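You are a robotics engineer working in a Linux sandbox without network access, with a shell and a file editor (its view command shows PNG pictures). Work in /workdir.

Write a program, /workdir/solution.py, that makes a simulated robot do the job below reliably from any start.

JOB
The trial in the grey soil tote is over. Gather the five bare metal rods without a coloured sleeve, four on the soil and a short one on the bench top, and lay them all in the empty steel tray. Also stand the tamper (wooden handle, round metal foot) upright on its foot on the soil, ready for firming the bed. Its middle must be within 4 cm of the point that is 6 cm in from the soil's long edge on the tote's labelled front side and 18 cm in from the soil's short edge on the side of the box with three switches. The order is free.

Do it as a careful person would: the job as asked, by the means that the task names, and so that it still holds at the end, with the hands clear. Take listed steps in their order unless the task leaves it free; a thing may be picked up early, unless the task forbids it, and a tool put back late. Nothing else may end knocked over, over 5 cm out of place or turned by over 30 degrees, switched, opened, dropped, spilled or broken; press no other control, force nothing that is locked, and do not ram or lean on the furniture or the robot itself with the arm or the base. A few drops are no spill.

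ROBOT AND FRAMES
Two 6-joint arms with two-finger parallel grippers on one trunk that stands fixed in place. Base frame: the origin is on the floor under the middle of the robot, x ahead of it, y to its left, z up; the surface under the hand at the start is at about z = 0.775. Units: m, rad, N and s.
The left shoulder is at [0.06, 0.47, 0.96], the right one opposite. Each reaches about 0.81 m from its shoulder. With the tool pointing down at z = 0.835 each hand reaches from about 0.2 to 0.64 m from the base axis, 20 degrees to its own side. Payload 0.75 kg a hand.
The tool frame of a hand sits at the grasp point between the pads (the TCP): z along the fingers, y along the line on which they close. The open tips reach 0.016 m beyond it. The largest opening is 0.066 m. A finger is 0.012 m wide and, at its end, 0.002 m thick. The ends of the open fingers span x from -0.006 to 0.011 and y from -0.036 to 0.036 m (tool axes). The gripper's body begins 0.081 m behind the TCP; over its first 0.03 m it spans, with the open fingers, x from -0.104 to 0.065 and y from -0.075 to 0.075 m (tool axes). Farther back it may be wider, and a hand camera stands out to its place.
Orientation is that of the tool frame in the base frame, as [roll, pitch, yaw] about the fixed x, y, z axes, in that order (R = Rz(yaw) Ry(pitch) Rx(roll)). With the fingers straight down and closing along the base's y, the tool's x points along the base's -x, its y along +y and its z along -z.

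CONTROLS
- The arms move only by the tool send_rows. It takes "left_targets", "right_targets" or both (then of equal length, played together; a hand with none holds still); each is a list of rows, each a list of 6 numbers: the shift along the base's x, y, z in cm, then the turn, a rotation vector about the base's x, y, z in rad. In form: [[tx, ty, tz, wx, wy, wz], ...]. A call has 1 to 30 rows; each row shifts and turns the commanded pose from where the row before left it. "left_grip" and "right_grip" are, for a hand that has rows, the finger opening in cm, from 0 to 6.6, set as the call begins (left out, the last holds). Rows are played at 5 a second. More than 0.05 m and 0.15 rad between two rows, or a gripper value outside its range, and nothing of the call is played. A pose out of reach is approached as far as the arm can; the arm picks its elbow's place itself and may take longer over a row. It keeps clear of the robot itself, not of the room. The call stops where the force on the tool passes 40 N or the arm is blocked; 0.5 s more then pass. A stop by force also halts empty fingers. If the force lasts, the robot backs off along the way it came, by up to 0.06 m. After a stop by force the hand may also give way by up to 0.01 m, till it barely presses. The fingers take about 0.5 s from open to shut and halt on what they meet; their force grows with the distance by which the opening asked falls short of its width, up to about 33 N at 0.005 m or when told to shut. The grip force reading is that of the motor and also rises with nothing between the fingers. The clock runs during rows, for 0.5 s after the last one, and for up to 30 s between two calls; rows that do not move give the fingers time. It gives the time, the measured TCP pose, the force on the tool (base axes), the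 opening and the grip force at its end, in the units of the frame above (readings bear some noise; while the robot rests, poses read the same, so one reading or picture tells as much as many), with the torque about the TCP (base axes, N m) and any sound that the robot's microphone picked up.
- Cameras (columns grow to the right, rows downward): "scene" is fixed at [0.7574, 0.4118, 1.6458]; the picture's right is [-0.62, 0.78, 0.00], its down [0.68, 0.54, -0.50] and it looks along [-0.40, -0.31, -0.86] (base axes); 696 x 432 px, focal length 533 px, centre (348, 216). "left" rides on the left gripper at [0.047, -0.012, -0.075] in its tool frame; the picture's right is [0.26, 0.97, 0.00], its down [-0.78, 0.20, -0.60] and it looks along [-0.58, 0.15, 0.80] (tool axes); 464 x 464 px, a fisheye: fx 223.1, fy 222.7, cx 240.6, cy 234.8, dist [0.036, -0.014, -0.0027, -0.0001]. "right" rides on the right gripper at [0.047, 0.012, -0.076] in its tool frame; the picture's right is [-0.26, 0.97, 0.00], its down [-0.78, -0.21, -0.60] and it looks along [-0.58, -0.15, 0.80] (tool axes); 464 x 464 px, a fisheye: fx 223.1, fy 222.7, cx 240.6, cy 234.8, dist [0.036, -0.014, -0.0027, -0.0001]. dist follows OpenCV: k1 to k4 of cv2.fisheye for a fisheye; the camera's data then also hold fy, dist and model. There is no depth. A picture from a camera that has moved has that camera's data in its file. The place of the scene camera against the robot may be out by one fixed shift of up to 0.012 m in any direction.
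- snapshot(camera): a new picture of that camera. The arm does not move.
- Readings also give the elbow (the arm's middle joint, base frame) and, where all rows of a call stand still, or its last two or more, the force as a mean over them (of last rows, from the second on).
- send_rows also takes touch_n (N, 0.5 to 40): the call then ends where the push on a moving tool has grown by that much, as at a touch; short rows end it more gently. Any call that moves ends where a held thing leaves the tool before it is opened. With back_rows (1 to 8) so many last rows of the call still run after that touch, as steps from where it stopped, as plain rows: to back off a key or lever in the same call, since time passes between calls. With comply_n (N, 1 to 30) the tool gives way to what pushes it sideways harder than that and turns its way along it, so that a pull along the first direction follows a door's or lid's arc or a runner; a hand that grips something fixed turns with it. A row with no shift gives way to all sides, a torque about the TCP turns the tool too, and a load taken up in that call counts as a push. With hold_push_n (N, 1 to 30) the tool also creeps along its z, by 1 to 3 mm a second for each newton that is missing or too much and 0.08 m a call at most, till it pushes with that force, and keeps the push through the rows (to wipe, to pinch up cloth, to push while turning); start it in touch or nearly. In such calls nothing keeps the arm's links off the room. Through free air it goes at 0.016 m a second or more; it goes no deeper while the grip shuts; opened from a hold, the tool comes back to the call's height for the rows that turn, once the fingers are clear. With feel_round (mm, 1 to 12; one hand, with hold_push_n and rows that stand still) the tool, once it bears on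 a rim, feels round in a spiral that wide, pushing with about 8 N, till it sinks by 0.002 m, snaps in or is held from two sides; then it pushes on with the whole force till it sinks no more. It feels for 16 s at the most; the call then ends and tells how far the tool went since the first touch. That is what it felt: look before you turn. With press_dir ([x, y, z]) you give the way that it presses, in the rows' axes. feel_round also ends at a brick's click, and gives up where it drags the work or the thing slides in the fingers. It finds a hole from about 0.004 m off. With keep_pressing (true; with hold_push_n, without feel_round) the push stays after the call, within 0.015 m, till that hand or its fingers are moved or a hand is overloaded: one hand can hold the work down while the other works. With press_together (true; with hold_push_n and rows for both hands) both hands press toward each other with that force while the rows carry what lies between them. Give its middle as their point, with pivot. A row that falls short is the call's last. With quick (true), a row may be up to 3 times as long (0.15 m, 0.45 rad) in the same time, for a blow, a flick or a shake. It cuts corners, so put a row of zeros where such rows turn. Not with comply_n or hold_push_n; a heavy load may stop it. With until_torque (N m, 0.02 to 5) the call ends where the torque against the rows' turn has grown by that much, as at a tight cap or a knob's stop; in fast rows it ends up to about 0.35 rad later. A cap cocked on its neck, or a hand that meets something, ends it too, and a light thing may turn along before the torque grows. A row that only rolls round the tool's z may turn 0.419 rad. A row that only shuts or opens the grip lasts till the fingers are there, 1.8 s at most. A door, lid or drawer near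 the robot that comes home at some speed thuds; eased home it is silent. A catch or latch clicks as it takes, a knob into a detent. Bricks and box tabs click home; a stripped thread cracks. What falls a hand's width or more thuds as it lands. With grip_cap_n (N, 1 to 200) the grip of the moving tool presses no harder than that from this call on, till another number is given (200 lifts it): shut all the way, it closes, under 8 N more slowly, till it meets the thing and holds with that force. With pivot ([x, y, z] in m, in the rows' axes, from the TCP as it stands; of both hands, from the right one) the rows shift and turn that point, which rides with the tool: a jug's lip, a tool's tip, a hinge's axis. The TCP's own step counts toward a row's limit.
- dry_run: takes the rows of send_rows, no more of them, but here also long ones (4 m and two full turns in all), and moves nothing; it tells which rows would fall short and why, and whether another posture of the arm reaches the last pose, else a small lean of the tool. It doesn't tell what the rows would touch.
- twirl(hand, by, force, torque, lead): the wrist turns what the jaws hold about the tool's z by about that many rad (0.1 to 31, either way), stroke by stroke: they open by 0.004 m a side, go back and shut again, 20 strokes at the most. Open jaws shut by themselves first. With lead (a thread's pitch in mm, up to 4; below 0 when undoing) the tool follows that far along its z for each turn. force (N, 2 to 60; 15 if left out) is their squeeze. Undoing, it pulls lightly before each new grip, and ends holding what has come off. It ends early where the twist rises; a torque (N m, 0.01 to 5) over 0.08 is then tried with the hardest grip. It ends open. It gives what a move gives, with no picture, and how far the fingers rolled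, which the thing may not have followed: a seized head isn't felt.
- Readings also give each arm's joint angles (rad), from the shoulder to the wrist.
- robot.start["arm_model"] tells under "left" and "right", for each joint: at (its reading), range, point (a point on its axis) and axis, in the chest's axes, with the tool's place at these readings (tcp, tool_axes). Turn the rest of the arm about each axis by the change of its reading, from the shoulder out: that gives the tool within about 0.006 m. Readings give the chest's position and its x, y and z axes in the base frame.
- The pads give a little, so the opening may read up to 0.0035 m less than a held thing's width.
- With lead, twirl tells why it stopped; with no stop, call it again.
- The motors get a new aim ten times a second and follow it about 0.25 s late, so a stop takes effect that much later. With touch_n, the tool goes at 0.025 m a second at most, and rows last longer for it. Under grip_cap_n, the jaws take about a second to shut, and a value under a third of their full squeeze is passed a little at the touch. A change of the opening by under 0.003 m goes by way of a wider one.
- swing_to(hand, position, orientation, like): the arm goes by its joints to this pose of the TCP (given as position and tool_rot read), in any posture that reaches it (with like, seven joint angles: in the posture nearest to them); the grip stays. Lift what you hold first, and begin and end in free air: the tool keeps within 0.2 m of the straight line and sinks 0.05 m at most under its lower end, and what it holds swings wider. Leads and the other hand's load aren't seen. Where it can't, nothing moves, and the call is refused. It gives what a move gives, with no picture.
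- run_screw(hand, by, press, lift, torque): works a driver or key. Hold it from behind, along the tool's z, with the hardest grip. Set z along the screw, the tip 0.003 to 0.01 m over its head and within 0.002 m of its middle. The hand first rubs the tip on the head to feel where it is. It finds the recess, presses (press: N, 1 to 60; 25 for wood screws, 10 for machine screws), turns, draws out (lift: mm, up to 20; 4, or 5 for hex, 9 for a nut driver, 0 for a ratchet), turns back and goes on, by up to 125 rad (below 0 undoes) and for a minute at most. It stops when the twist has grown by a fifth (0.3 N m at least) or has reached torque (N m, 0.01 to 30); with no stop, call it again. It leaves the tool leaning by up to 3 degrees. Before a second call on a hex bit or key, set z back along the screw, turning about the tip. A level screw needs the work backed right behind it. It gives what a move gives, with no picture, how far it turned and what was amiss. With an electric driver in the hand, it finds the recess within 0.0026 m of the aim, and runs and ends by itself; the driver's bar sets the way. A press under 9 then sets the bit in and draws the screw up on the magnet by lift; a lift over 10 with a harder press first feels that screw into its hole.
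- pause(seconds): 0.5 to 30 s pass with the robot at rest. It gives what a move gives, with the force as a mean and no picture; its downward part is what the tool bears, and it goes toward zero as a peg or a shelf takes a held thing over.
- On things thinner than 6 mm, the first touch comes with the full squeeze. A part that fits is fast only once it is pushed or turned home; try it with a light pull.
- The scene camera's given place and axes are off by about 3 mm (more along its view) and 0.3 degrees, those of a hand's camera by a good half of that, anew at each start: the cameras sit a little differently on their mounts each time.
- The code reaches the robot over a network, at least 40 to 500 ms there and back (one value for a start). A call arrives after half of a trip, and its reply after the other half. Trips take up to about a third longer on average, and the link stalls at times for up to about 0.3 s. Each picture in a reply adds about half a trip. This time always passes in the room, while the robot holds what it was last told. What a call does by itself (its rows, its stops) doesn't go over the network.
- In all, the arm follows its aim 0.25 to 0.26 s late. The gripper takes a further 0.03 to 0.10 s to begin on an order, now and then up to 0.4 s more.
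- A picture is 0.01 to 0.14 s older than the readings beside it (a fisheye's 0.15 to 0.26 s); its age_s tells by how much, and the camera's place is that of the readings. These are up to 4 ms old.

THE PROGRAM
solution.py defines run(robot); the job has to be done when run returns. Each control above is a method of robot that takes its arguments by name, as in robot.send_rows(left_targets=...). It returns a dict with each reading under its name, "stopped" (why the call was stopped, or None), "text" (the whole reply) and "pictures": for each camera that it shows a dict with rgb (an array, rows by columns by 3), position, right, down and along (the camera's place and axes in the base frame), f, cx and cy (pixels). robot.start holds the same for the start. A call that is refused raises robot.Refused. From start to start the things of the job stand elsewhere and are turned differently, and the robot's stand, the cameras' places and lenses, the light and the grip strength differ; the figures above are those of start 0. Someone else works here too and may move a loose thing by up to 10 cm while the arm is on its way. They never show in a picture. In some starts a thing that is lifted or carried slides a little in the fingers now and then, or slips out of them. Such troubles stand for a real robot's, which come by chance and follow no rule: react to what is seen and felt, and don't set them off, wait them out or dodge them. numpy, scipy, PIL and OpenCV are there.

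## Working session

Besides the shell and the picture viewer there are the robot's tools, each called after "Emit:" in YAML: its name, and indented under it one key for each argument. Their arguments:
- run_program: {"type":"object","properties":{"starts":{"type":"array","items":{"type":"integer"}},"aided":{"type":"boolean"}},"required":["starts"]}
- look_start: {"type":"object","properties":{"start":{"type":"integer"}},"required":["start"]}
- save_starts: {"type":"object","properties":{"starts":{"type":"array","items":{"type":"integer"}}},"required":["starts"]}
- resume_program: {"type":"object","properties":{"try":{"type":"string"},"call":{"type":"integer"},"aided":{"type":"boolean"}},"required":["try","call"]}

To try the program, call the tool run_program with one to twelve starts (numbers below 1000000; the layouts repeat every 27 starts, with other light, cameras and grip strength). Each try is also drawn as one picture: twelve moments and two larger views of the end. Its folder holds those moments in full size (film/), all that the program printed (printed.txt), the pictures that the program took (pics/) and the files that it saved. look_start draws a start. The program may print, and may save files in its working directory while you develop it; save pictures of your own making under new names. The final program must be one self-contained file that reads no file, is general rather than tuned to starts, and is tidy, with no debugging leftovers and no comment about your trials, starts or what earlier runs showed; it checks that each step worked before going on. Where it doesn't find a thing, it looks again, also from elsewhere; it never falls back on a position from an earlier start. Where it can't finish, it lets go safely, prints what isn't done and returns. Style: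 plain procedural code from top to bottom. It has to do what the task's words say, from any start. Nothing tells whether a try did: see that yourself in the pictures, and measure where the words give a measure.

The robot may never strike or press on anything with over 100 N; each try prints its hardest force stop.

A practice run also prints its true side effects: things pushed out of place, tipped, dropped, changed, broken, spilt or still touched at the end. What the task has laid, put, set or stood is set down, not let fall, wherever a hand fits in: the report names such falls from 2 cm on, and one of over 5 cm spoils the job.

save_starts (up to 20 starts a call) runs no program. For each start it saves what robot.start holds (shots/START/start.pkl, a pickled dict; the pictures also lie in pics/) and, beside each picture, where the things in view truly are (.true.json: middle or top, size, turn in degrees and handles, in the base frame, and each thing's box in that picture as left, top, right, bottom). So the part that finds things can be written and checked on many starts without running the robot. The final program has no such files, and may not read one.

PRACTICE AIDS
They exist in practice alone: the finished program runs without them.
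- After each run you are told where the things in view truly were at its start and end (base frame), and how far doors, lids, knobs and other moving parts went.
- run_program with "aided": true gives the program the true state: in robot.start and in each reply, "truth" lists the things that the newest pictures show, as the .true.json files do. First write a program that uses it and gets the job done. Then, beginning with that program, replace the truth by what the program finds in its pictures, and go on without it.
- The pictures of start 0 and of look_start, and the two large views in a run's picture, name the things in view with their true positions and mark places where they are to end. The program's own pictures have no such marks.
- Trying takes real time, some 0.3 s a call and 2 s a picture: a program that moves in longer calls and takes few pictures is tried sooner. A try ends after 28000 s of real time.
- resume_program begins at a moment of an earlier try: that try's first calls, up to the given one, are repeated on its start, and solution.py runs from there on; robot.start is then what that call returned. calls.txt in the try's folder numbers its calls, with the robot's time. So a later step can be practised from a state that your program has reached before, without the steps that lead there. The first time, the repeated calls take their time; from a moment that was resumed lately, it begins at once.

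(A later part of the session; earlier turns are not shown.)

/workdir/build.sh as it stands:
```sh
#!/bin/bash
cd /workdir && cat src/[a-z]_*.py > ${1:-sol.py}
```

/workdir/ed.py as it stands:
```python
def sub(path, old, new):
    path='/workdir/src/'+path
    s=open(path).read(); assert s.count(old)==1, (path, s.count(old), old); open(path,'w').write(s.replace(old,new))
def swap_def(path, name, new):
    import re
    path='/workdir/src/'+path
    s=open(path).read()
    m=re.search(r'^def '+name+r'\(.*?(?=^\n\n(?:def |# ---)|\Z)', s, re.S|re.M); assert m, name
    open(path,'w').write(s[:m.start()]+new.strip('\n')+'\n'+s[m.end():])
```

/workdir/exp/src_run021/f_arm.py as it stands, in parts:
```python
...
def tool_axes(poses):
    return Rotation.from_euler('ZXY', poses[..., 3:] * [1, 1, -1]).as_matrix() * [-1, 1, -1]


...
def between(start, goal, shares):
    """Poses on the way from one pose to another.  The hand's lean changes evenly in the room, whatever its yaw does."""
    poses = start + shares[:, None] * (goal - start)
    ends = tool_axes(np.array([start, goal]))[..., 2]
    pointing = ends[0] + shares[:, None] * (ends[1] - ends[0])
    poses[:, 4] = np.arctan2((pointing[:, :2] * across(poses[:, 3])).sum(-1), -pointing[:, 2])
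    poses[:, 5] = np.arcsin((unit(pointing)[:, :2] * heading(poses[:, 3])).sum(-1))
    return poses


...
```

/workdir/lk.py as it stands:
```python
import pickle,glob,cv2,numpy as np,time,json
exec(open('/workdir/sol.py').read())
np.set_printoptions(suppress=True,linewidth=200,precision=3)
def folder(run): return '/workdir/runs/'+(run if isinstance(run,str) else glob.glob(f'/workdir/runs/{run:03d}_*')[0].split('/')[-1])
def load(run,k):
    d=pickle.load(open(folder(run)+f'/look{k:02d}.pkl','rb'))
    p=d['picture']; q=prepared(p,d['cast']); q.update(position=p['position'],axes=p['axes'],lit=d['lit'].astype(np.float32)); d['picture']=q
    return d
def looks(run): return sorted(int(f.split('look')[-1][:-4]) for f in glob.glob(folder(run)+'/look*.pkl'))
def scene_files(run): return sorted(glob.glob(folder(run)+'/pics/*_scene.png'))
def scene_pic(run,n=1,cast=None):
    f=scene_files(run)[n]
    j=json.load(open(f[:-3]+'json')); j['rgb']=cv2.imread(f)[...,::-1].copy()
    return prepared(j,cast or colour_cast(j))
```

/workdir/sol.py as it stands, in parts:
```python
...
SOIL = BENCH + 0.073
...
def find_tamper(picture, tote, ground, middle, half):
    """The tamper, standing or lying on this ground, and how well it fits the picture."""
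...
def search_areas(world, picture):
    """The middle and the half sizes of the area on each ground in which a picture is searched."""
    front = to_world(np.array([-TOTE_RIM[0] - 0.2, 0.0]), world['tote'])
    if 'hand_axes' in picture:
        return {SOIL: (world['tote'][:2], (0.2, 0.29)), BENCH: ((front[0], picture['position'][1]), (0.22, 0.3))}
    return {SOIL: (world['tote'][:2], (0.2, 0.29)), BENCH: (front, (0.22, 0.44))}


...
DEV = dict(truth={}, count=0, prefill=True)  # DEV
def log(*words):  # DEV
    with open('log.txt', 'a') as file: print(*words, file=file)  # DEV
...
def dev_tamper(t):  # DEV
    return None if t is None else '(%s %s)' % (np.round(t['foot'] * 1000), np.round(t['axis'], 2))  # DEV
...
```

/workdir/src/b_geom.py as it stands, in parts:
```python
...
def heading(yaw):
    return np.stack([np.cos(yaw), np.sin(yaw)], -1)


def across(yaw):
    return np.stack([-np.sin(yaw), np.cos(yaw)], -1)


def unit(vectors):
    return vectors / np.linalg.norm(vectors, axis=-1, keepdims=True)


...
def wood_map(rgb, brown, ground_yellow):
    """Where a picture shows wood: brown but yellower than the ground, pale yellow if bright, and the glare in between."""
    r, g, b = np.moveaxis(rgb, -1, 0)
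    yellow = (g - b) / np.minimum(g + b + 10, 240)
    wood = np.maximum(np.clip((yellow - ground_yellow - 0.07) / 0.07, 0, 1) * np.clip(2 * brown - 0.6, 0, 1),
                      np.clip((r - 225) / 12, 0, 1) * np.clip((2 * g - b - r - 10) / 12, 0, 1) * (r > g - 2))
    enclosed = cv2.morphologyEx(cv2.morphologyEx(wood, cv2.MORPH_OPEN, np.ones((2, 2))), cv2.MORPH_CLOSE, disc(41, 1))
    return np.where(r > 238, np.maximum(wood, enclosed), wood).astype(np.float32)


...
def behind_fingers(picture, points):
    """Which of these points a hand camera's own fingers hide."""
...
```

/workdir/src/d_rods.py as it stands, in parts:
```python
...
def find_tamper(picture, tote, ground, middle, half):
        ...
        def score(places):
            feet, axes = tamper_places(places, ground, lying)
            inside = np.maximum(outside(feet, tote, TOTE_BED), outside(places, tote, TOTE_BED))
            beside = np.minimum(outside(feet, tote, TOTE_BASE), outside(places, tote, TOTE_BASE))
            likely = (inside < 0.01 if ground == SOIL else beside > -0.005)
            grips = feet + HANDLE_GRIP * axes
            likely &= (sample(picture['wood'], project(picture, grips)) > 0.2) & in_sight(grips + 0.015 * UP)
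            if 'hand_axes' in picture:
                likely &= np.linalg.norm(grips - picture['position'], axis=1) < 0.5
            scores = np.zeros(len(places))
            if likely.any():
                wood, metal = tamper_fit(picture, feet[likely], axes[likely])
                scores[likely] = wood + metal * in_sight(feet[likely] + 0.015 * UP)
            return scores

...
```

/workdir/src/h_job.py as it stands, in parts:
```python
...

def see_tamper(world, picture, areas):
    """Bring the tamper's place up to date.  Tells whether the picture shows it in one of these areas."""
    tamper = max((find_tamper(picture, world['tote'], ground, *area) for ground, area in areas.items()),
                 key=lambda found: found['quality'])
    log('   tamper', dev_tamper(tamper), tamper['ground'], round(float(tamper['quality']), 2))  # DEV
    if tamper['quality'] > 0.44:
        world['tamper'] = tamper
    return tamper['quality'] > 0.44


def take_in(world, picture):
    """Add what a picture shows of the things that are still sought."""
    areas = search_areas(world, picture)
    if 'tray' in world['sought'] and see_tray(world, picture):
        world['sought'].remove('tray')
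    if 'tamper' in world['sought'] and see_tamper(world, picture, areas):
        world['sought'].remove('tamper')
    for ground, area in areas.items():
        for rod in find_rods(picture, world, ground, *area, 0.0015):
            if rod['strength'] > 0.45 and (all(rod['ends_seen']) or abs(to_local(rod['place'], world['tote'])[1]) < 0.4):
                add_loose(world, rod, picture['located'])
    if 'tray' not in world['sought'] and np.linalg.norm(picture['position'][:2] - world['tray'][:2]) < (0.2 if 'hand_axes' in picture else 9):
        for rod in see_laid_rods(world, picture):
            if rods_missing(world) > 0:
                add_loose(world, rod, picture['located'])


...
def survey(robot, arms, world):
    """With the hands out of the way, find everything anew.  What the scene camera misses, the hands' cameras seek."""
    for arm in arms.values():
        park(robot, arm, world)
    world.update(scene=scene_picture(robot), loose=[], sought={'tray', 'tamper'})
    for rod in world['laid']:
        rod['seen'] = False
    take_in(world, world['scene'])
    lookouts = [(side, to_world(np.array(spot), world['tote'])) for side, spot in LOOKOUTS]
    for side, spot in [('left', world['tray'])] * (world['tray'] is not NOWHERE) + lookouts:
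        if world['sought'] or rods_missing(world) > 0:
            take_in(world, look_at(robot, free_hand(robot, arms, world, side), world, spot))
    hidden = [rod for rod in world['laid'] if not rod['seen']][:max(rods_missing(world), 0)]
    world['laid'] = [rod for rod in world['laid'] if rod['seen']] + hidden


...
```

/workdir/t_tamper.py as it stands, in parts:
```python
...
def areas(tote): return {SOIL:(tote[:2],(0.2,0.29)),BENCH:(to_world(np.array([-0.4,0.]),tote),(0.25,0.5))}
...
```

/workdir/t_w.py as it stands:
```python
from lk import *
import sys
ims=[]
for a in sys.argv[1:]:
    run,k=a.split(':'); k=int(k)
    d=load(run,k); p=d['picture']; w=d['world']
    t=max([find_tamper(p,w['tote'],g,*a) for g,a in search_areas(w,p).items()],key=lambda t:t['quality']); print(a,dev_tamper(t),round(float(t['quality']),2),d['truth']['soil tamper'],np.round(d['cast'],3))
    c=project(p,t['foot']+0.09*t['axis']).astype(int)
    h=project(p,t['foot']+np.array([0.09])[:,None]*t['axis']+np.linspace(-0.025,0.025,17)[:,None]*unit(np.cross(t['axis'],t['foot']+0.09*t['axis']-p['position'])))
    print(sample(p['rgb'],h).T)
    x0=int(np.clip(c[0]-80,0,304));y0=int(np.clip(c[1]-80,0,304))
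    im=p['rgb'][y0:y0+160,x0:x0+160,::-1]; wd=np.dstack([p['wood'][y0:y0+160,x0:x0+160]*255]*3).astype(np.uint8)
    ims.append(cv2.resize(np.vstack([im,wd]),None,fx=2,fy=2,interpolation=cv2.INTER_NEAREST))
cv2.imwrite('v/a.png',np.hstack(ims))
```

View /workdir/v/a.png

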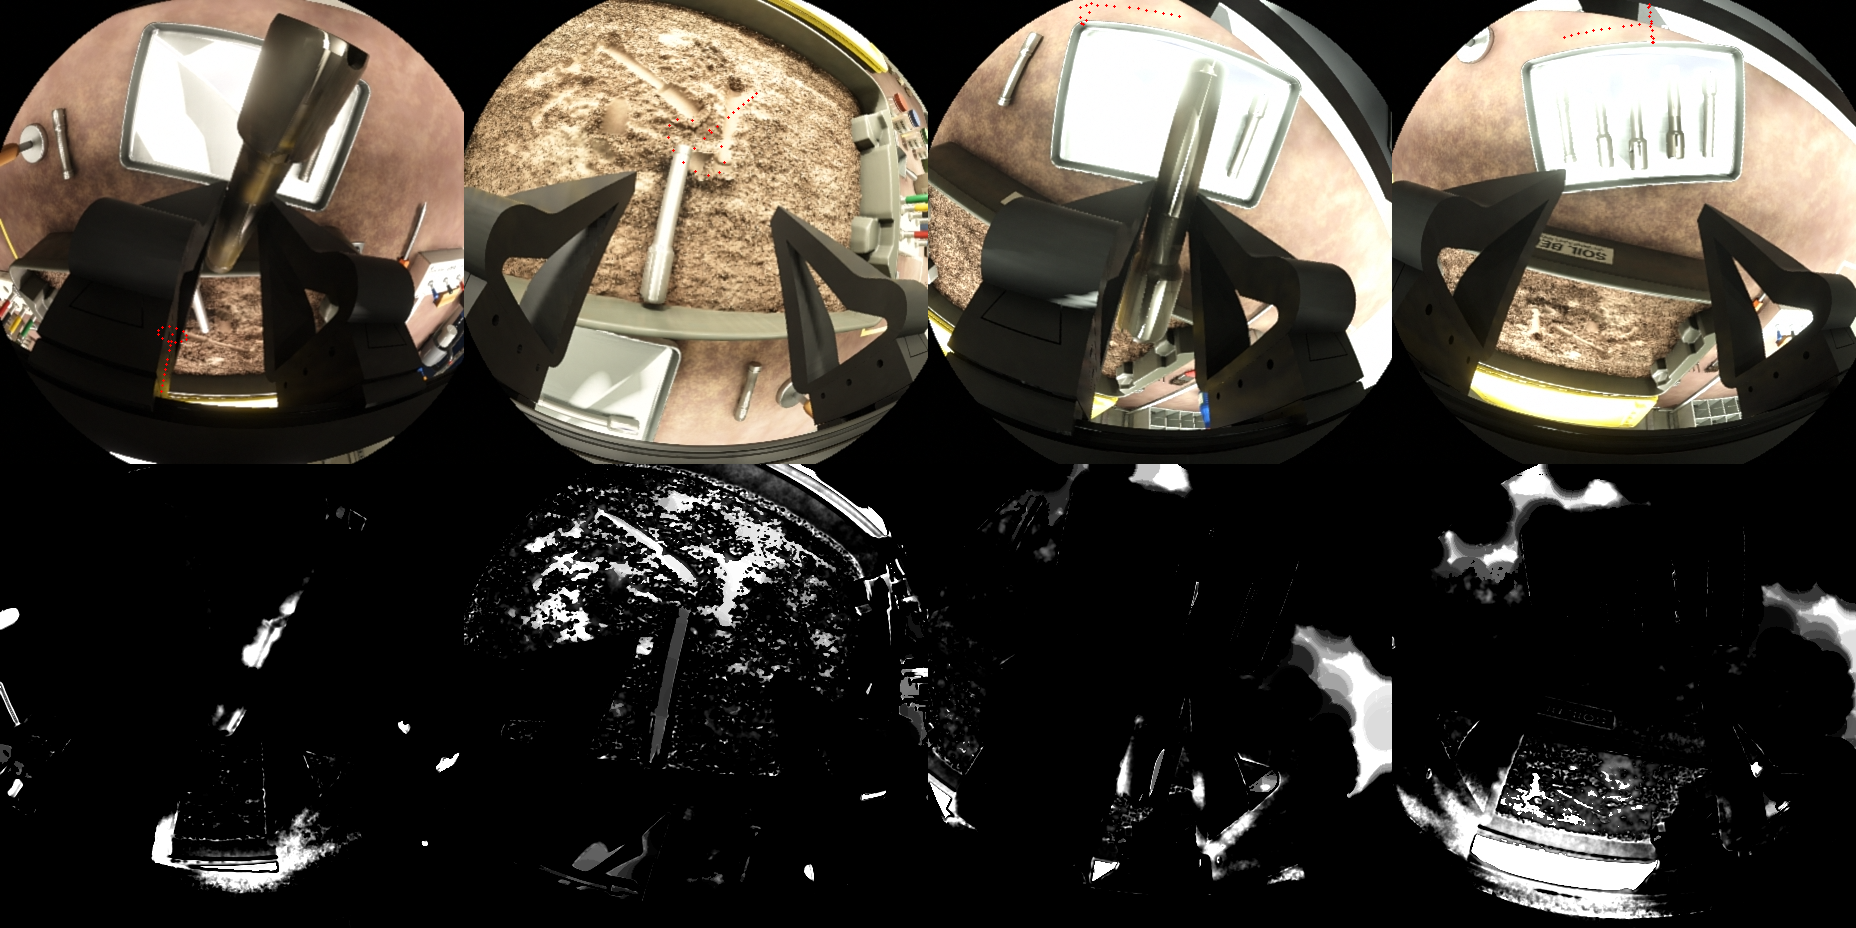

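```bash
cd /workdir && python - <<'EOF'
from ed import *
sub('b_geom.py',"np.clip((2 * g - b - r - 10) / 12, 0, 1)","np.clip((2 * g - b - r - 20) / 10, 0, 1)")
sub('d_rods.py',"""                likely &= np.linalg.norm(grips - picture['position'], axis=1) < 0.5
""","""                likely &= (np.linalg.norm(grips - picture['position'], axis=1) < 0.5) & ~behind_fingers(picture, grips)
""")
EOF
./build.sh; python t_w.py 022_start32:4 022_start32:5 022_start32:6 022_start32:7 | grep start; time python t_wall.py exp/w1.pkl "[19,20,21,22,23,24,25]"
```

```text
022_start32:4 ([ 272. -136.  812.] [ 0.22  0.96 -0.16]) 0.61 [294. -56. 800. -12.  99.] [0.013 0.088 0.111]
022_start32:5 ([ 272. -136.  812.] [ 0.17  0.97 -0.16]) 0.81 [294. -56. 800. -12.  99.] [0.013 0.088 0.111]
022_start32:6 ([ 272. -135.  812.] [ 0.17  0.97 -0.16]) 0.78 [294. -56. 800. -12.  99.] [0.013 0.088 0.111]
022_start32:7 ([ 273. -134.  812.] [ 0.22  0.96 -0.16]) 0.88 [294. -56. 800. -12.  99.] [0.018 0.106 0.074]
131 [0.436 0.51  0.61  0.735 0.82 ] 114 [0.25 0.61 0.83 0.89]
low []
false [('019_start13', 4, True, 0.66, 58), ('019_start16', 10, np.False_, 0.44, 620), ('019_start17', 5, np.False_, 0.48, 380), ('019_start17', 10, np.False_, 0.44, 92), ('019_start19', 15, np.False_, 0.76, 47), ('020_start22', 5, np.False_, 0.43, 344), ('020_start25', 10, np.False_, 0.42, 603), ('020_start27', 10, np.False_, 0.46, 498), ('021_start33', 35, np.False_, 0.61, 59), ('021_start33', 60, np.False_, 0.61, 57), ('021_start33', 75, np.False_, 0.61, 58), ('021_start37', 13, True, 0.7, 32), ('021_start37', 15, True, 0.71, 30), ('021_start37', 19, True, 0.89, 41), ('021_start37', 24, True, 0.89, 36), ('021_start37', 25, np.False_, 0.8, 33), ('021_start39', 20, np.False_, 0.68, 83), ('021_start39', 25, True, 0.76, 48), ('025_start37',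 6, True, 0.84, 30)]
real	0m40.877s
user	1m20.417s
sys	0m0.638s
```

```bash
cd /workdir && cat > t_sall.py <<'EOF'
from lk import *
import sys,os
from multiprocessing import Pool
cv2.setNumThreads(1)
def one(run):
    ks=looks(run)
    if not ks: return run
    w=load(run,ks[-1])['world']; out=[]
    for n in range(1,len(scene_files(run))):
        if n>6 and n<len(scene_files(run))-1: continue
        p=scene_pic(run,n)
        f=[find_tamper(p,w['tote'],g,*a) for g,a in search_areas(w,p).items()]
        b=max(f,key=lambda t:t['quality'])
        out.append('%.2f/%.2f%s%s'%(b['quality'],min(t['quality'] for t in f),'s' if b['ground']==SOIL else 'b','L' if b['lying'] else ''))
    return run+' '+' '.join(out)
with Pool(2) as P: print('\n'.join(P.map(one,[r for r in sorted(os.listdir('runs')) if int(r[:3]) in eval(sys.argv[1])])))
EOF
time python t_sall.py "[19,20,21,22,23,24,25]"
```

```text
019_start10 0.75/0.38b 0.75/0.38b 0.84/0.00s
019_start13 0.83/0.16b 0.83/0.22b 0.83/0.22b 0.82/0.16b 0.89/0.23s
019_start14 0.81/0.20b 0.81/0.20b 0.85/0.00s
019_start16 0.79/0.27b 0.79/0.26b 0.71/0.40s
019_start17 0.83/0.39b 0.83/0.40b 0.77/0.37s
019_start18 0.78/0.29b 0.78/0.30b 0.74/0.37s
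019_start19 0.81/0.26b 0.81/0.27b 0.81/0.35s
019_start20 0.80/0.30b 0.80/0.30b 0.80/0.28b 0.81/0.29b 0.81/0.30b 0.80/0.28b 0.84/0.00s
019_start21 0.86/0.28b 0.86/0.28b 0.82/0.36s
019_start4 0.85/0.33b 0.86/0.34b 0.85/0.33b 0.87/0.00s 0.87/0.00s
019_start6 0.80/0.25b 0.80/0.26b 0.83/0.00s 0.85/0.00s
019_start8 0.83/0.33b 0.83/0.36b 0.87/0.31s
020_start20 0.80/0.30b 0.80/0.30b 0.83/0.00s
020_start22 0.86/0.31b 0.86/0.31b 0.82/0.34s
020_start23 0.84/0.27b 0.84/0.27b 0.83/0.00s
020_start24 0.83/0.22b 0.83/0.22b 0.91/0.32s
020_start25 0.80/0.32b 0.80/0.34b 0.83/0.00s
020_start26 0.81/0.52b 0.81/0.52b 0.89/0.40s
020_start27 0.83/0.28b 0.83/0.29b 0.81/0.00s
020_start28 0.70/0.32b 0.71/0.32b 0.72/0.33b 0.85/0.00s
020_start29 0.76/0.33b 0.76/0.32b 0.86/0.35s
020_start30 0.85/0.50b 0.86/0.47b 0.77/0.44s
020_start31 0.74/0.26b 0.73/0.26b 0.79/0.34s
020_start32 0.80/0.22b 0.80/0.26b 0.74/0.40s
021_start32 0.80/0.22b 0.80/0.26b 0.79/0.22b 0.80/0.40sL
021_start33 0.79/0.39b 0.79/0.44b 0.80/0.39b 0.80/0.38b 0.45/0.34b 0.45/0.42b 0.44/0.35b
021_start34 0.81/0.24b 0.80/0.24b 0.80/0.23b 0.80/0.23b 0.68/0.23bL 0.81/0.23b 0.87/0.00s
021_start35 0.83/0.24b 0.83/0.25b 0.83/0.23b 0.83/0.23b 0.65/0.19bL 0.80/0.23b 0.88/0.34s
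021_start36 0.86/0.31b 0.86/0.22b 0.86/0.18b 0.69/0.30s
021_start37 0.88/0.35b 0.88/0.37b 0.87/0.34b 0.88/0.34b 0.75/0.36bL 0.76/0.36bL 0.76/0.40bL
021_start38 0.85/0.23b 0.86/0.24b 0.85/0.26b 0.33/0.22bL 0.33/0.23bL 0.81/0.22b 0.88/0.40s
021_start39 0.79/0.30b 0.79/0.28b 0.79/0.39b 0.76/0.39bL 0.87/0.00s
022_start32 0.80/0.40sL 0.79/0.40sL 0.80/0.22bL 0.80/0.23bL 0.80/0.22bL 0.80/0.21bL 0.76/0.40s
023_start33 0.45/0.41b 0.44/0.39b 0.84/0.42b 0.85/0.00s
024_start36 0.68/0.30s 0.68/0.30s 0.70/0.30s
025_start37 0.75/0.35bL 0.74/0.36bL 0.75/0.34bL 0.75/0.35bL 0.75/0.35bL 0.88/0.30s 0.88/0.30s
real	0m24.250s
user	0m46.708s
sys	0m0.259s
```

```bash
cd /workdir && python - <<'EOF'
from ed import *
swap_def('h_job.py','see_tamper','''
def see_tamper(world, picture, areas, least=FAINT_FIT):
    """Bring the tamper's place up to date.  Tells whether the picture shows it at least that well in these areas."""
    tamper = max((find_tamper(picture, world['tote'], ground, *area) for ground, area in areas.items()),
                 key=lambda found: found['quality'])
    log('   tamper', dev_tamper(tamper), tamper['ground'], round(float(tamper['quality']), 2))  # DEV
    if tamper['quality'] > least:
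        world['tamper'] = tamper
    return tamper['quality'] > least
''')
sub('h_job.py',"""    if 'tamper' in world['sought'] and see_tamper(world, picture, areas):
        world['sought'].remove('tamper')
""","""    if 'tamper' in world['sought'] and see_tamper(world, picture, areas, world['best_fit']):
        world['best_fit'] = world['tamper']['quality']
        if world['best_fit'] > CLEAR_FIT:
            world['sought'].remove('tamper')
""")
sub('h_job.py',"""loose=[], sought={'tray', 'tamper'})""","""loose=[], sought={'tray', 'tamper'}, best_fit=FAINT_FIT)""")
sub('h_job.py',"""    hidden = [rod for""","""    if world['best_fit'] > FAINT_FIT:
        world['sought'].discard('tamper')
    hidden = [rod for""")
sub('a_head.py',"""UP = np""","""FAINT_FIT, CLEAR_FIT = 0.42, 0.57    # how well a picture fits the tamper: it may be there; it is there
UP = np""")
sub('f_arm.py',"""    ends = tool_axes(np.array([start, goal]))[..., 2]
    pointing = ends[0] + shares[:, None] * (ends[1] - ends[0])
    poses[:, 4] = np.arctan2((pointing[:, :2] * across(poses[:, 3])).sum(-1), -pointing[:, 2])
    poses[:, 5] = np.arcsin((unit(pointing)[:, :2] * heading(poses[:, 3])).sum(-1))
    return poses
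""","""    if np.abs(poses[:, 5]).max() < 1.1:
        ends = tool_axes(np.array([start, goal]))[..., 2]
        pointing = ends[0] + shares[:, None] * (ends[1] - ends[0])
        poses[:, 4] = np.arctan2((pointing[:, :2] * across(poses[:, 3])).sum(-1), -pointing[:, 2])
        poses[:, 5] = np.arcsin((unit(pointing)[:, :2] * heading(poses[:, 3])).sum(-1))
    return poses
""")
EOF
./build.sh; grep -v "^      look\|in tray\|   rod (" runs/025_start37/log.txt | cut -c1-170 | sed -n 1,150p
```

```text
          TRUE top metal rod [240. 194. 789. 168.  88.]
          TRUE thick metal rod [436. 201. 791.  30.  88.]
          TRUE long metal rod [447. 184. 808. -36. 103.]
          TRUE bottom metal rod [276. 181. 789.  -8.  88.]
          TRUE short metal rod [ 394. -182.  785.  -91.   90.]
          TRUE soil tamper [518. -15. 801.  34.  99.]
          TRUE steel tray [346. 174. 787.  -7.   0.]
drops {}
  379.5 r n2 [ 267 -549 1080] [0 0 0] L0.390 F [-8  4 -6] g66.1   
          TRUE short metal rod [ 390. -353.  785.   88.   90.]
          TRUE soil tamper [516. -15. 801.  51.  99.]
  383.8 l n18 [ 268  583 1106] [-1  0  1] L0.417 F [-1 -3 -9] g66.1   
          TRUE short metal rod [ 389. -405.  785.   88.   90.]
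   tote [ 0.74   0.068 -0.005] 0.61
   tray [ 0.339  0.151 -0.137] 0.65
   tray [ 0.339  0.151 -0.132] 0.66
   tamper ([ 504. -112.  812.] [ 0.07  0.98 -0.16]) 0.775 0.74
  393.3 l n14 [ 377  153 1053] [ 0  1 -5] L0.549 F [-14  15 -10] g66.1   
  399.9 l n15 [ 515  264 1048] [85 -2 -3] L0.557 F [-22   7  -8] g66.1   
          TRUE soil probe [610. 550. 785.   0.   0.]
          TRUE hand rake [843. 495. 796.   0.   0.]
  405.4 l n10 [ 374   25 1047] [87 -2 -6] L0.575 F [-16  22 -12] g66.1   
  411.9 l n15 [ 434  368 1044] [  0   4 -10] L0.507 F [ 5 -2 -5] g66.1   
  413.1 l n3 [ 431  371 1050] [ 0  0 -6] L0.495 F [19 -4  6] g66.1   
  417.6 l n7 [ 310  534 1080] [-1 -1 -2] L0.413 F [13  3  6] g66.1   
  418.9 l n3 [ 268  579 1083] [ 0 -1  0] L0.399 F [11  6  5] g66.1   
  421.5 r n10 [ 429 -285 1052] [ 0 -1 -5] L0.519 F [-15  -8  -8] g66.1   
          TRUE rod rack [ 740. -430.  796.  -90.    0.]
STEP right tamper [ 0.493 -0.101  0.837 -0.071 -0.159  0.5  ] 9.01
  427.3 r n10 [471 -76 969] [-3 -9 30] L0.587 F [-17 -24  -6] g66.1   
   tamper ([ 506. -109.  812.] [ 0.12  0.98 -0.16]) 0.775 0.84
  430.4 r n2 [474 -68 969] [-3 -9 30] L0.586 F [-12 -16  -3] g49.9   
  432.5 r n7 [492 -91 877] [-3 -9 29] L0.561 F [2 3 6] g49.9   
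  433.5 r n2 [496 -94 868] [-4 -9 28] L0.562 F [-13 -15   3] g49.9   
  435.2 r n5 [498 -97 838] [-4 -9 29] L0.556 F [2 3 6] g49.9   
          TRUE soil tamper [517. -15. 801.  46.  99.]
  436.2 r n2 [497 -98 834] [-4 -9 30] L0.553 F [ 7 11  7] g49.6   
          TRUE soil tamper [519. -15. 800.  30.  99.]
   down [ 0.8  0.7 -2.5 -6.6  9.2 18.4]
  437.7 r n2 [496 -99 834] [-4 -9 30] L0.552 F [-5 -3  6] g14.4   
          TRUE soil tamper [521. -16. 800.  36.  99.]
  439.1 r n4 [ 490 -105  841] [ -4 -12  27] L0.556 F [ -2  -2 -11] g13.8   
          TRUE soil tamper [510. -24. 803.  45. 102.]
  440.4 r n3 [494 -99 863] [ -4 -10  29] L0.557 F [ -3   0 -12] g13.7   
          TRUE soil tamper [515. -17. 828.  43. 100.]
   stand [ 0.313 -0.097  0.839  0.415 -0.159 -0.   ] 5.76 [ 0.002 -0.     0.025] [-0.04  1.    0.02]
  442.0 r n7 [493 -95 886] [ -3 -10  28] L0.563 F [6 7 2] g13.7  STOP row 5 (right hand): the force on the tool passed its limit  
          TRUE soil tamper [512. -12. 850.  42. 100.]
  443.9 r n6 [494 -93 965] [-3 -5 31] L0.566 F [  1   2 -10] g13.7   
          TRUE soil tamper [514.  -8. 934.  32.  95.]
  445.1 r n3 [494 -93 993] [-4 -2 32] L0.566 F [17 24  0] g13.7   
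          TRUE soil tamper [515.  -7. 964.  24.  93.]
  447.8 r n10 [ 313 -100  922] [22 -9  0] L0.513 F [ 9 14 -5] g13.7   
          TRUE soil tamper [298. -25. 883.  34.  99.]
  451.0 r n4 [314 -98 887] [24 -8  1] L0.496 F [2 3 3] g13.7   
          TRUE soil tamper [296. -22. 855.  35.  98.]
  452.3 r n3 [312 -99 866] [24 -9  0] L0.497 F [ -8 -16  -1] g13.7   
          TRUE soil tamper [293. -24. 833.  37.  99.]
  455.9 r n15 [314 -96 833] [24 -9  0] L0.491 F [ 0 -2 11] g13.8 HP  
          TRUE soil tamper [294. -21. 801.  37.  99.]
   down [ 0.4  0.8 -5.2 11.6  5.3  7.6]
  456.8 r n1 [314 -96 833] [24 -9  0] L0.492 F [0 0 7] g13.7   
  458.0 r n3 [313 -96 833] [24 -9  0] L0.491 F [-1 -1  2] g53.5   
  459.9 r n5 [307 -90 882] [ 24 -10  -2] L0.511 F [ 0 -1 -7] g53.5   
   tamper ([ 316. -108.  812.] [-0.43  0.89 -0.16]) 0.775 0.83
SURVEY
  462.8 r n2 [307 -88 915] [ 24 -11  -2] L0.522 F [ 0  1 -8] g53.5   
  466.6 r n16 [ 268 -546 1106] [-1  3  0] L0.404 F [-8  4 -9] g53.5   
  467.9 r n3 [ 272 -552 1082] [0 1 0] L0.385 F [ 4 -3  7] g53.5   
  468.9 r n2 [ 273 -550 1078] [0 0 0] L0.383 F [ 8 -5  7] g65.4   
   tray [ 0.339  0.151 -0.135] 0.67
   tamper ([ 319. -105.  812.] [-0.41  0.9  -0.16]) 0.775 0.71
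  474.1 l n14 [ 375  153 1047] [ 0  2 -2] L0.526 F [-14  12  -8] g66.1   
  480.5 l n15 [ 518  264 1050] [86 -2 -3] L0.563 F [-22   7 -10] g66.1   
  485.9 l n10 [ 372   25 1050] [86 -2 -6] L0.574 F [-16  20 -10] g66.1   
  492.4 l n15 [ 433  368 1041] [ -1   4 -11] L0.505 F [10 -3 -2] g66.1   
  493.6 l n3 [ 431  370 1052] [ 0  0 -6] L0.496 F [19 -4  6] g66.1   
  497.7 l n6 [ 331  507 1077] [ 0 -1 -3] L0.421 F [14  2  4] g66.1   
  499.2 l n4 [ 270  583 1082] [ 0 -1  0] L0.401 F [10  6  4] g66.1   
  501.8 r n10 [ 426 -280 1048] [ 0 -2 -3] L0.521 F [-14 -10  -8] g65.4   
  507.8 r n7 [ 326 -459 1068] [ 0 -1 -3] L0.412 F [13  3  4] g65.4   
  509.4 r n5 [ 270 -550 1083] [ 0  1 -1] L0.386 F [12 -1  5] g65.4   
STEP left tamper [ 0.276 -0.015  0.797 -4.283  0.3   -0.4  ] 0.67
  516.2 l n44 [295 117 959] [-205    5   -8] L0.422 F [-8 13 -2] g66.1   
  517.9 l n44 [297  82 957] [-216   23  -15] L0.402 F [ 1 -5  7] g66.1   
  518.7 l n7 [297  81 955] [-216   23  -15] L0.402 F [-6  7  2] g66.1   
  519.6 l n7 [296  81 953] [-216   23  -15] L0.402 F [-9 10  0] g66.1   
  520.5 l n7 [296  78 952] [-217   22  -15] L0.405 F [-9 10 -1] g66.1   
  521.3 l n7 [296  75 953] [-218   22  -16] L0.407 F [-10  11  -2] g66.1   
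  522.3 l n7 [296  72 953] [-218   21  -15] L0.410 F [-10  10  -1] g66.1   
  523.1 l n10 [297  70 954] [-218   22  -16] L0.410 F [ 2 -4  5] g66.1   
  524.0 l n7 [295  69 954] [-218   22  -16] L0.410 F [-9 10 -2] g66.1   
  524.8 l n7 [294  67 953] [-219   21  -16] L0.412 F [-9 12  0] g66.1   
  525.7 l n6 [294  64 954] [-220   21  -16] L0.415 F [-10  10  -1] g66.1   
  526.5 l n6 [295  61 954] [-221   20  -16] L0.418 F [-10  11  -2] g66.1   
  527.4 l n6 [294  59 954] [-221   20  -16] L0.421 F [-10  11  -2] g66.1   
  528.2 l n10 [295  55 955] [-221   20  -17] L0.421 F [ 3 -3  5] g66.1   
  529.1 l n6 [294  55 955] [-221   20  -17] L0.421 F [-6  5  3] g66.1   
  529.9 l n6 [292  54 954] [-222   20  -17] L0.422 F [-9 11 -1] g66.1   
  530.8 l n6 [293  51 954] [-223   19  -17] L0.424 F [-10  12  -1] g66.1   
  531.6 l n6 [292  49 954] [-223   19  -17] L0.427 F [-10  11  -2] g66.1   
  532.5 l n6 [293  46 954] [-224   18  -17] L0.429 F [-9 11 -2] g66.1   
SURVEY
  533.3 l n39 [293  45 954] [-224   19  -17] L0.430 F [-2  4  3] g66.1   
  535.8 l n39 [288 151 974] [-178   15  -15] L0.366 F [  9 -11  -1] g66.1   
  542.4 l n33 [ 269  521 1073] [-23   2  -1] L0.375 F [-9 -4 -9] g66.1   
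  543.7 l n33 [ 269  539 1078] [-15   3  -2] L0.384 F [-8 -5 -8] g66.1   
  545.1 l n4 [ 271  581 1080] [0 0 0] L0.398 F [-7 -6 -8] g66.1   
   tray [ 0.339  0.151 -0.132] 0.67
   tamper ([ 318. -106.  812.] [-0.46  0.88 -0.16]) 0.775 0.72
  550.3 l n14 [ 379  156 1049] [ 0  2 -2] L0.528 F [-14  14  -9] g66.1   
  556.5 l n14 [ 515  261 1047] [86 -2 -3] L0.559 F [-22   7 -10] g66.1   
  562.0 l n10 [ 375   26 1049] [87 -2 -6] L0.576 F [-16  22 -11] g66.1   
  568.5 l n15 [ 432  365 1042] [ -1   4 -10] L0.505 F [19 -5  3] g66.1   
  569.8 l n3 [ 429  373 1051] [ 0  1 -6] L0.493 F [19 -3  5] g66.1   
  574.1 l n7 [ 312  537 1079] [ 0 -1 -2] L0.414 F [13  3  4] g66.1   
  575.4 l n3 [ 268  579 1083] [ 0 -1  0] L0.398 F [12  5  6] g66.1   
  578.0 r n10 [ 422 -283 1049] [ 0 -1 -3] L0.518 F [-13 -10  -7] g65.4   
  584.4 r n8 [ 310 -486 1072] [ 0  0 -3] L0.403 F [13  1  3] g65.4   
  585.8 r n4 [ 268 -552 1082] [ 0  1 -1] L0.384 F [12 -1  4] g65.4   
STEP left tamper [ 0.281 -0.031  0.796 -4.233 -0.2   -0.4  ] 3.19
  592.5 l n39 [248  55 953] [-212   -2  -19] L0.431 F [-5 13 -1] g66.1   
  595.0 l n39 [243 -25 934] [-244  -16  -19] L0.482 F [-6 17 -3] g66.1   
   tamper ([ 317. -107.  812.] [-0.46  0.88 -0.16]) 0.775 0.67
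  598.1 l n2 [241 -35 934] [-243  -14  -18] L0.483 F [-2  6  1] g49.8   
  600.2 l n7 [274 -39 837] [-243  -11  -23] L0.459 F [ 0 -4  7] g49.8   
  601.2 l n2 [274 -36 832] [-242  -11  -23] L0.457 F [ 1 -3  5] g49.8   
  603.1 l n6 [277 -37 807] [-243  -12  -24] L0.453 F [-7  6 27] g49.3   
  604.9 l n6 [266 -27 827] [-243  -12  -20] L0.455 F [ 1 -1 -8] g49.9   
SURVEY
  606.2 l n3 [265 -35 890] [-243  -20  -27] L0.453 F [  6 -16  -4] g49.9   
  612.9 l n38 [ 270  456 1045] [-46   2   0] L0.349 F [ 1 -1 -9] g49.9   
  615.1 l n38 [ 271  555 1090] [-6  2 -3] L0.406 F [-7 -5 -9] g49.9   
  616.4 l n3 [ 272  562 1070] [-8 -1  0] L0.392 F [12  5  6] g49.9   
  617.6 l n3 [ 268  578 1078] [-1  0  0] L0.398 F [-3 -4 -8] g65.8   
   tray [ 0.34   0.151 -0.133] 0.67
   tamper ([ 316. -105.  812.] [-0.39  0.91 -0.16]) 0.775 0.72
  622.8 l n14 [ 381  153 1049] [ 0  2 -3] L0.530 F [-13  14  -8] g65.8   
  629.2 l n14 [ 514  264 1051] [86 -2 -3] L0.558 F [-22   7  -9] g65.8   
  634.7 l n10 [ 373   26 1050] [87 -2 -6] L0.576 F [-7  9 -5] g65.8   
  641.2 l n15 [ 433  366 1041] [ -1   4 -11] L0.506 F [ 8 -3 -3] g65.8   
  642.5 l n3 [ 431  372 1052] [ 0  0 -6] L0.495 F [18 -3  6] g65.8   
  646.8 l n6 [ 332  508 1076] [ 0 -1 -3] L0.421 F [14  2  6] g65.8   
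  648.3 l n4 [ 266  579 1083] [ 0 -1  0] L0.397 F [12  6  6] g65.8   
  651.2 r n11 [ 423 -278 1052] [ 0 -2 -3] L0.524 F [-15  -9  -7] g65.4   
  657.9 r n8 [ 323 -468 1067] [ 0  0 -3] L0.409 F [14  3  3] g65.4   
  659.3 r n4 [ 268 -553 1083] [ 0  1 -1] L0.386 F [11 -1  5] g65.4   
STEP left tamper [ 0.275 -0.014  0.797  1.975  0.3   -0.4  ] 4.58
  664.0 l n20 [306  26 934] [113  14 -17] L0.467 F [-10  14  -2] g65.8   
  665.2 l n3 [306  19 928] [113  17 -22] L0.456 F [  8 -10   1] g65.8   
```

```bash
cd /workdir && sed -i 's/^DROPS = .*/DROPS = {}  # DEV/' src/x_dev.py && ./build.sh && cp sol.py solution.py && python -c "import solution"
```

```text
(no output)
```

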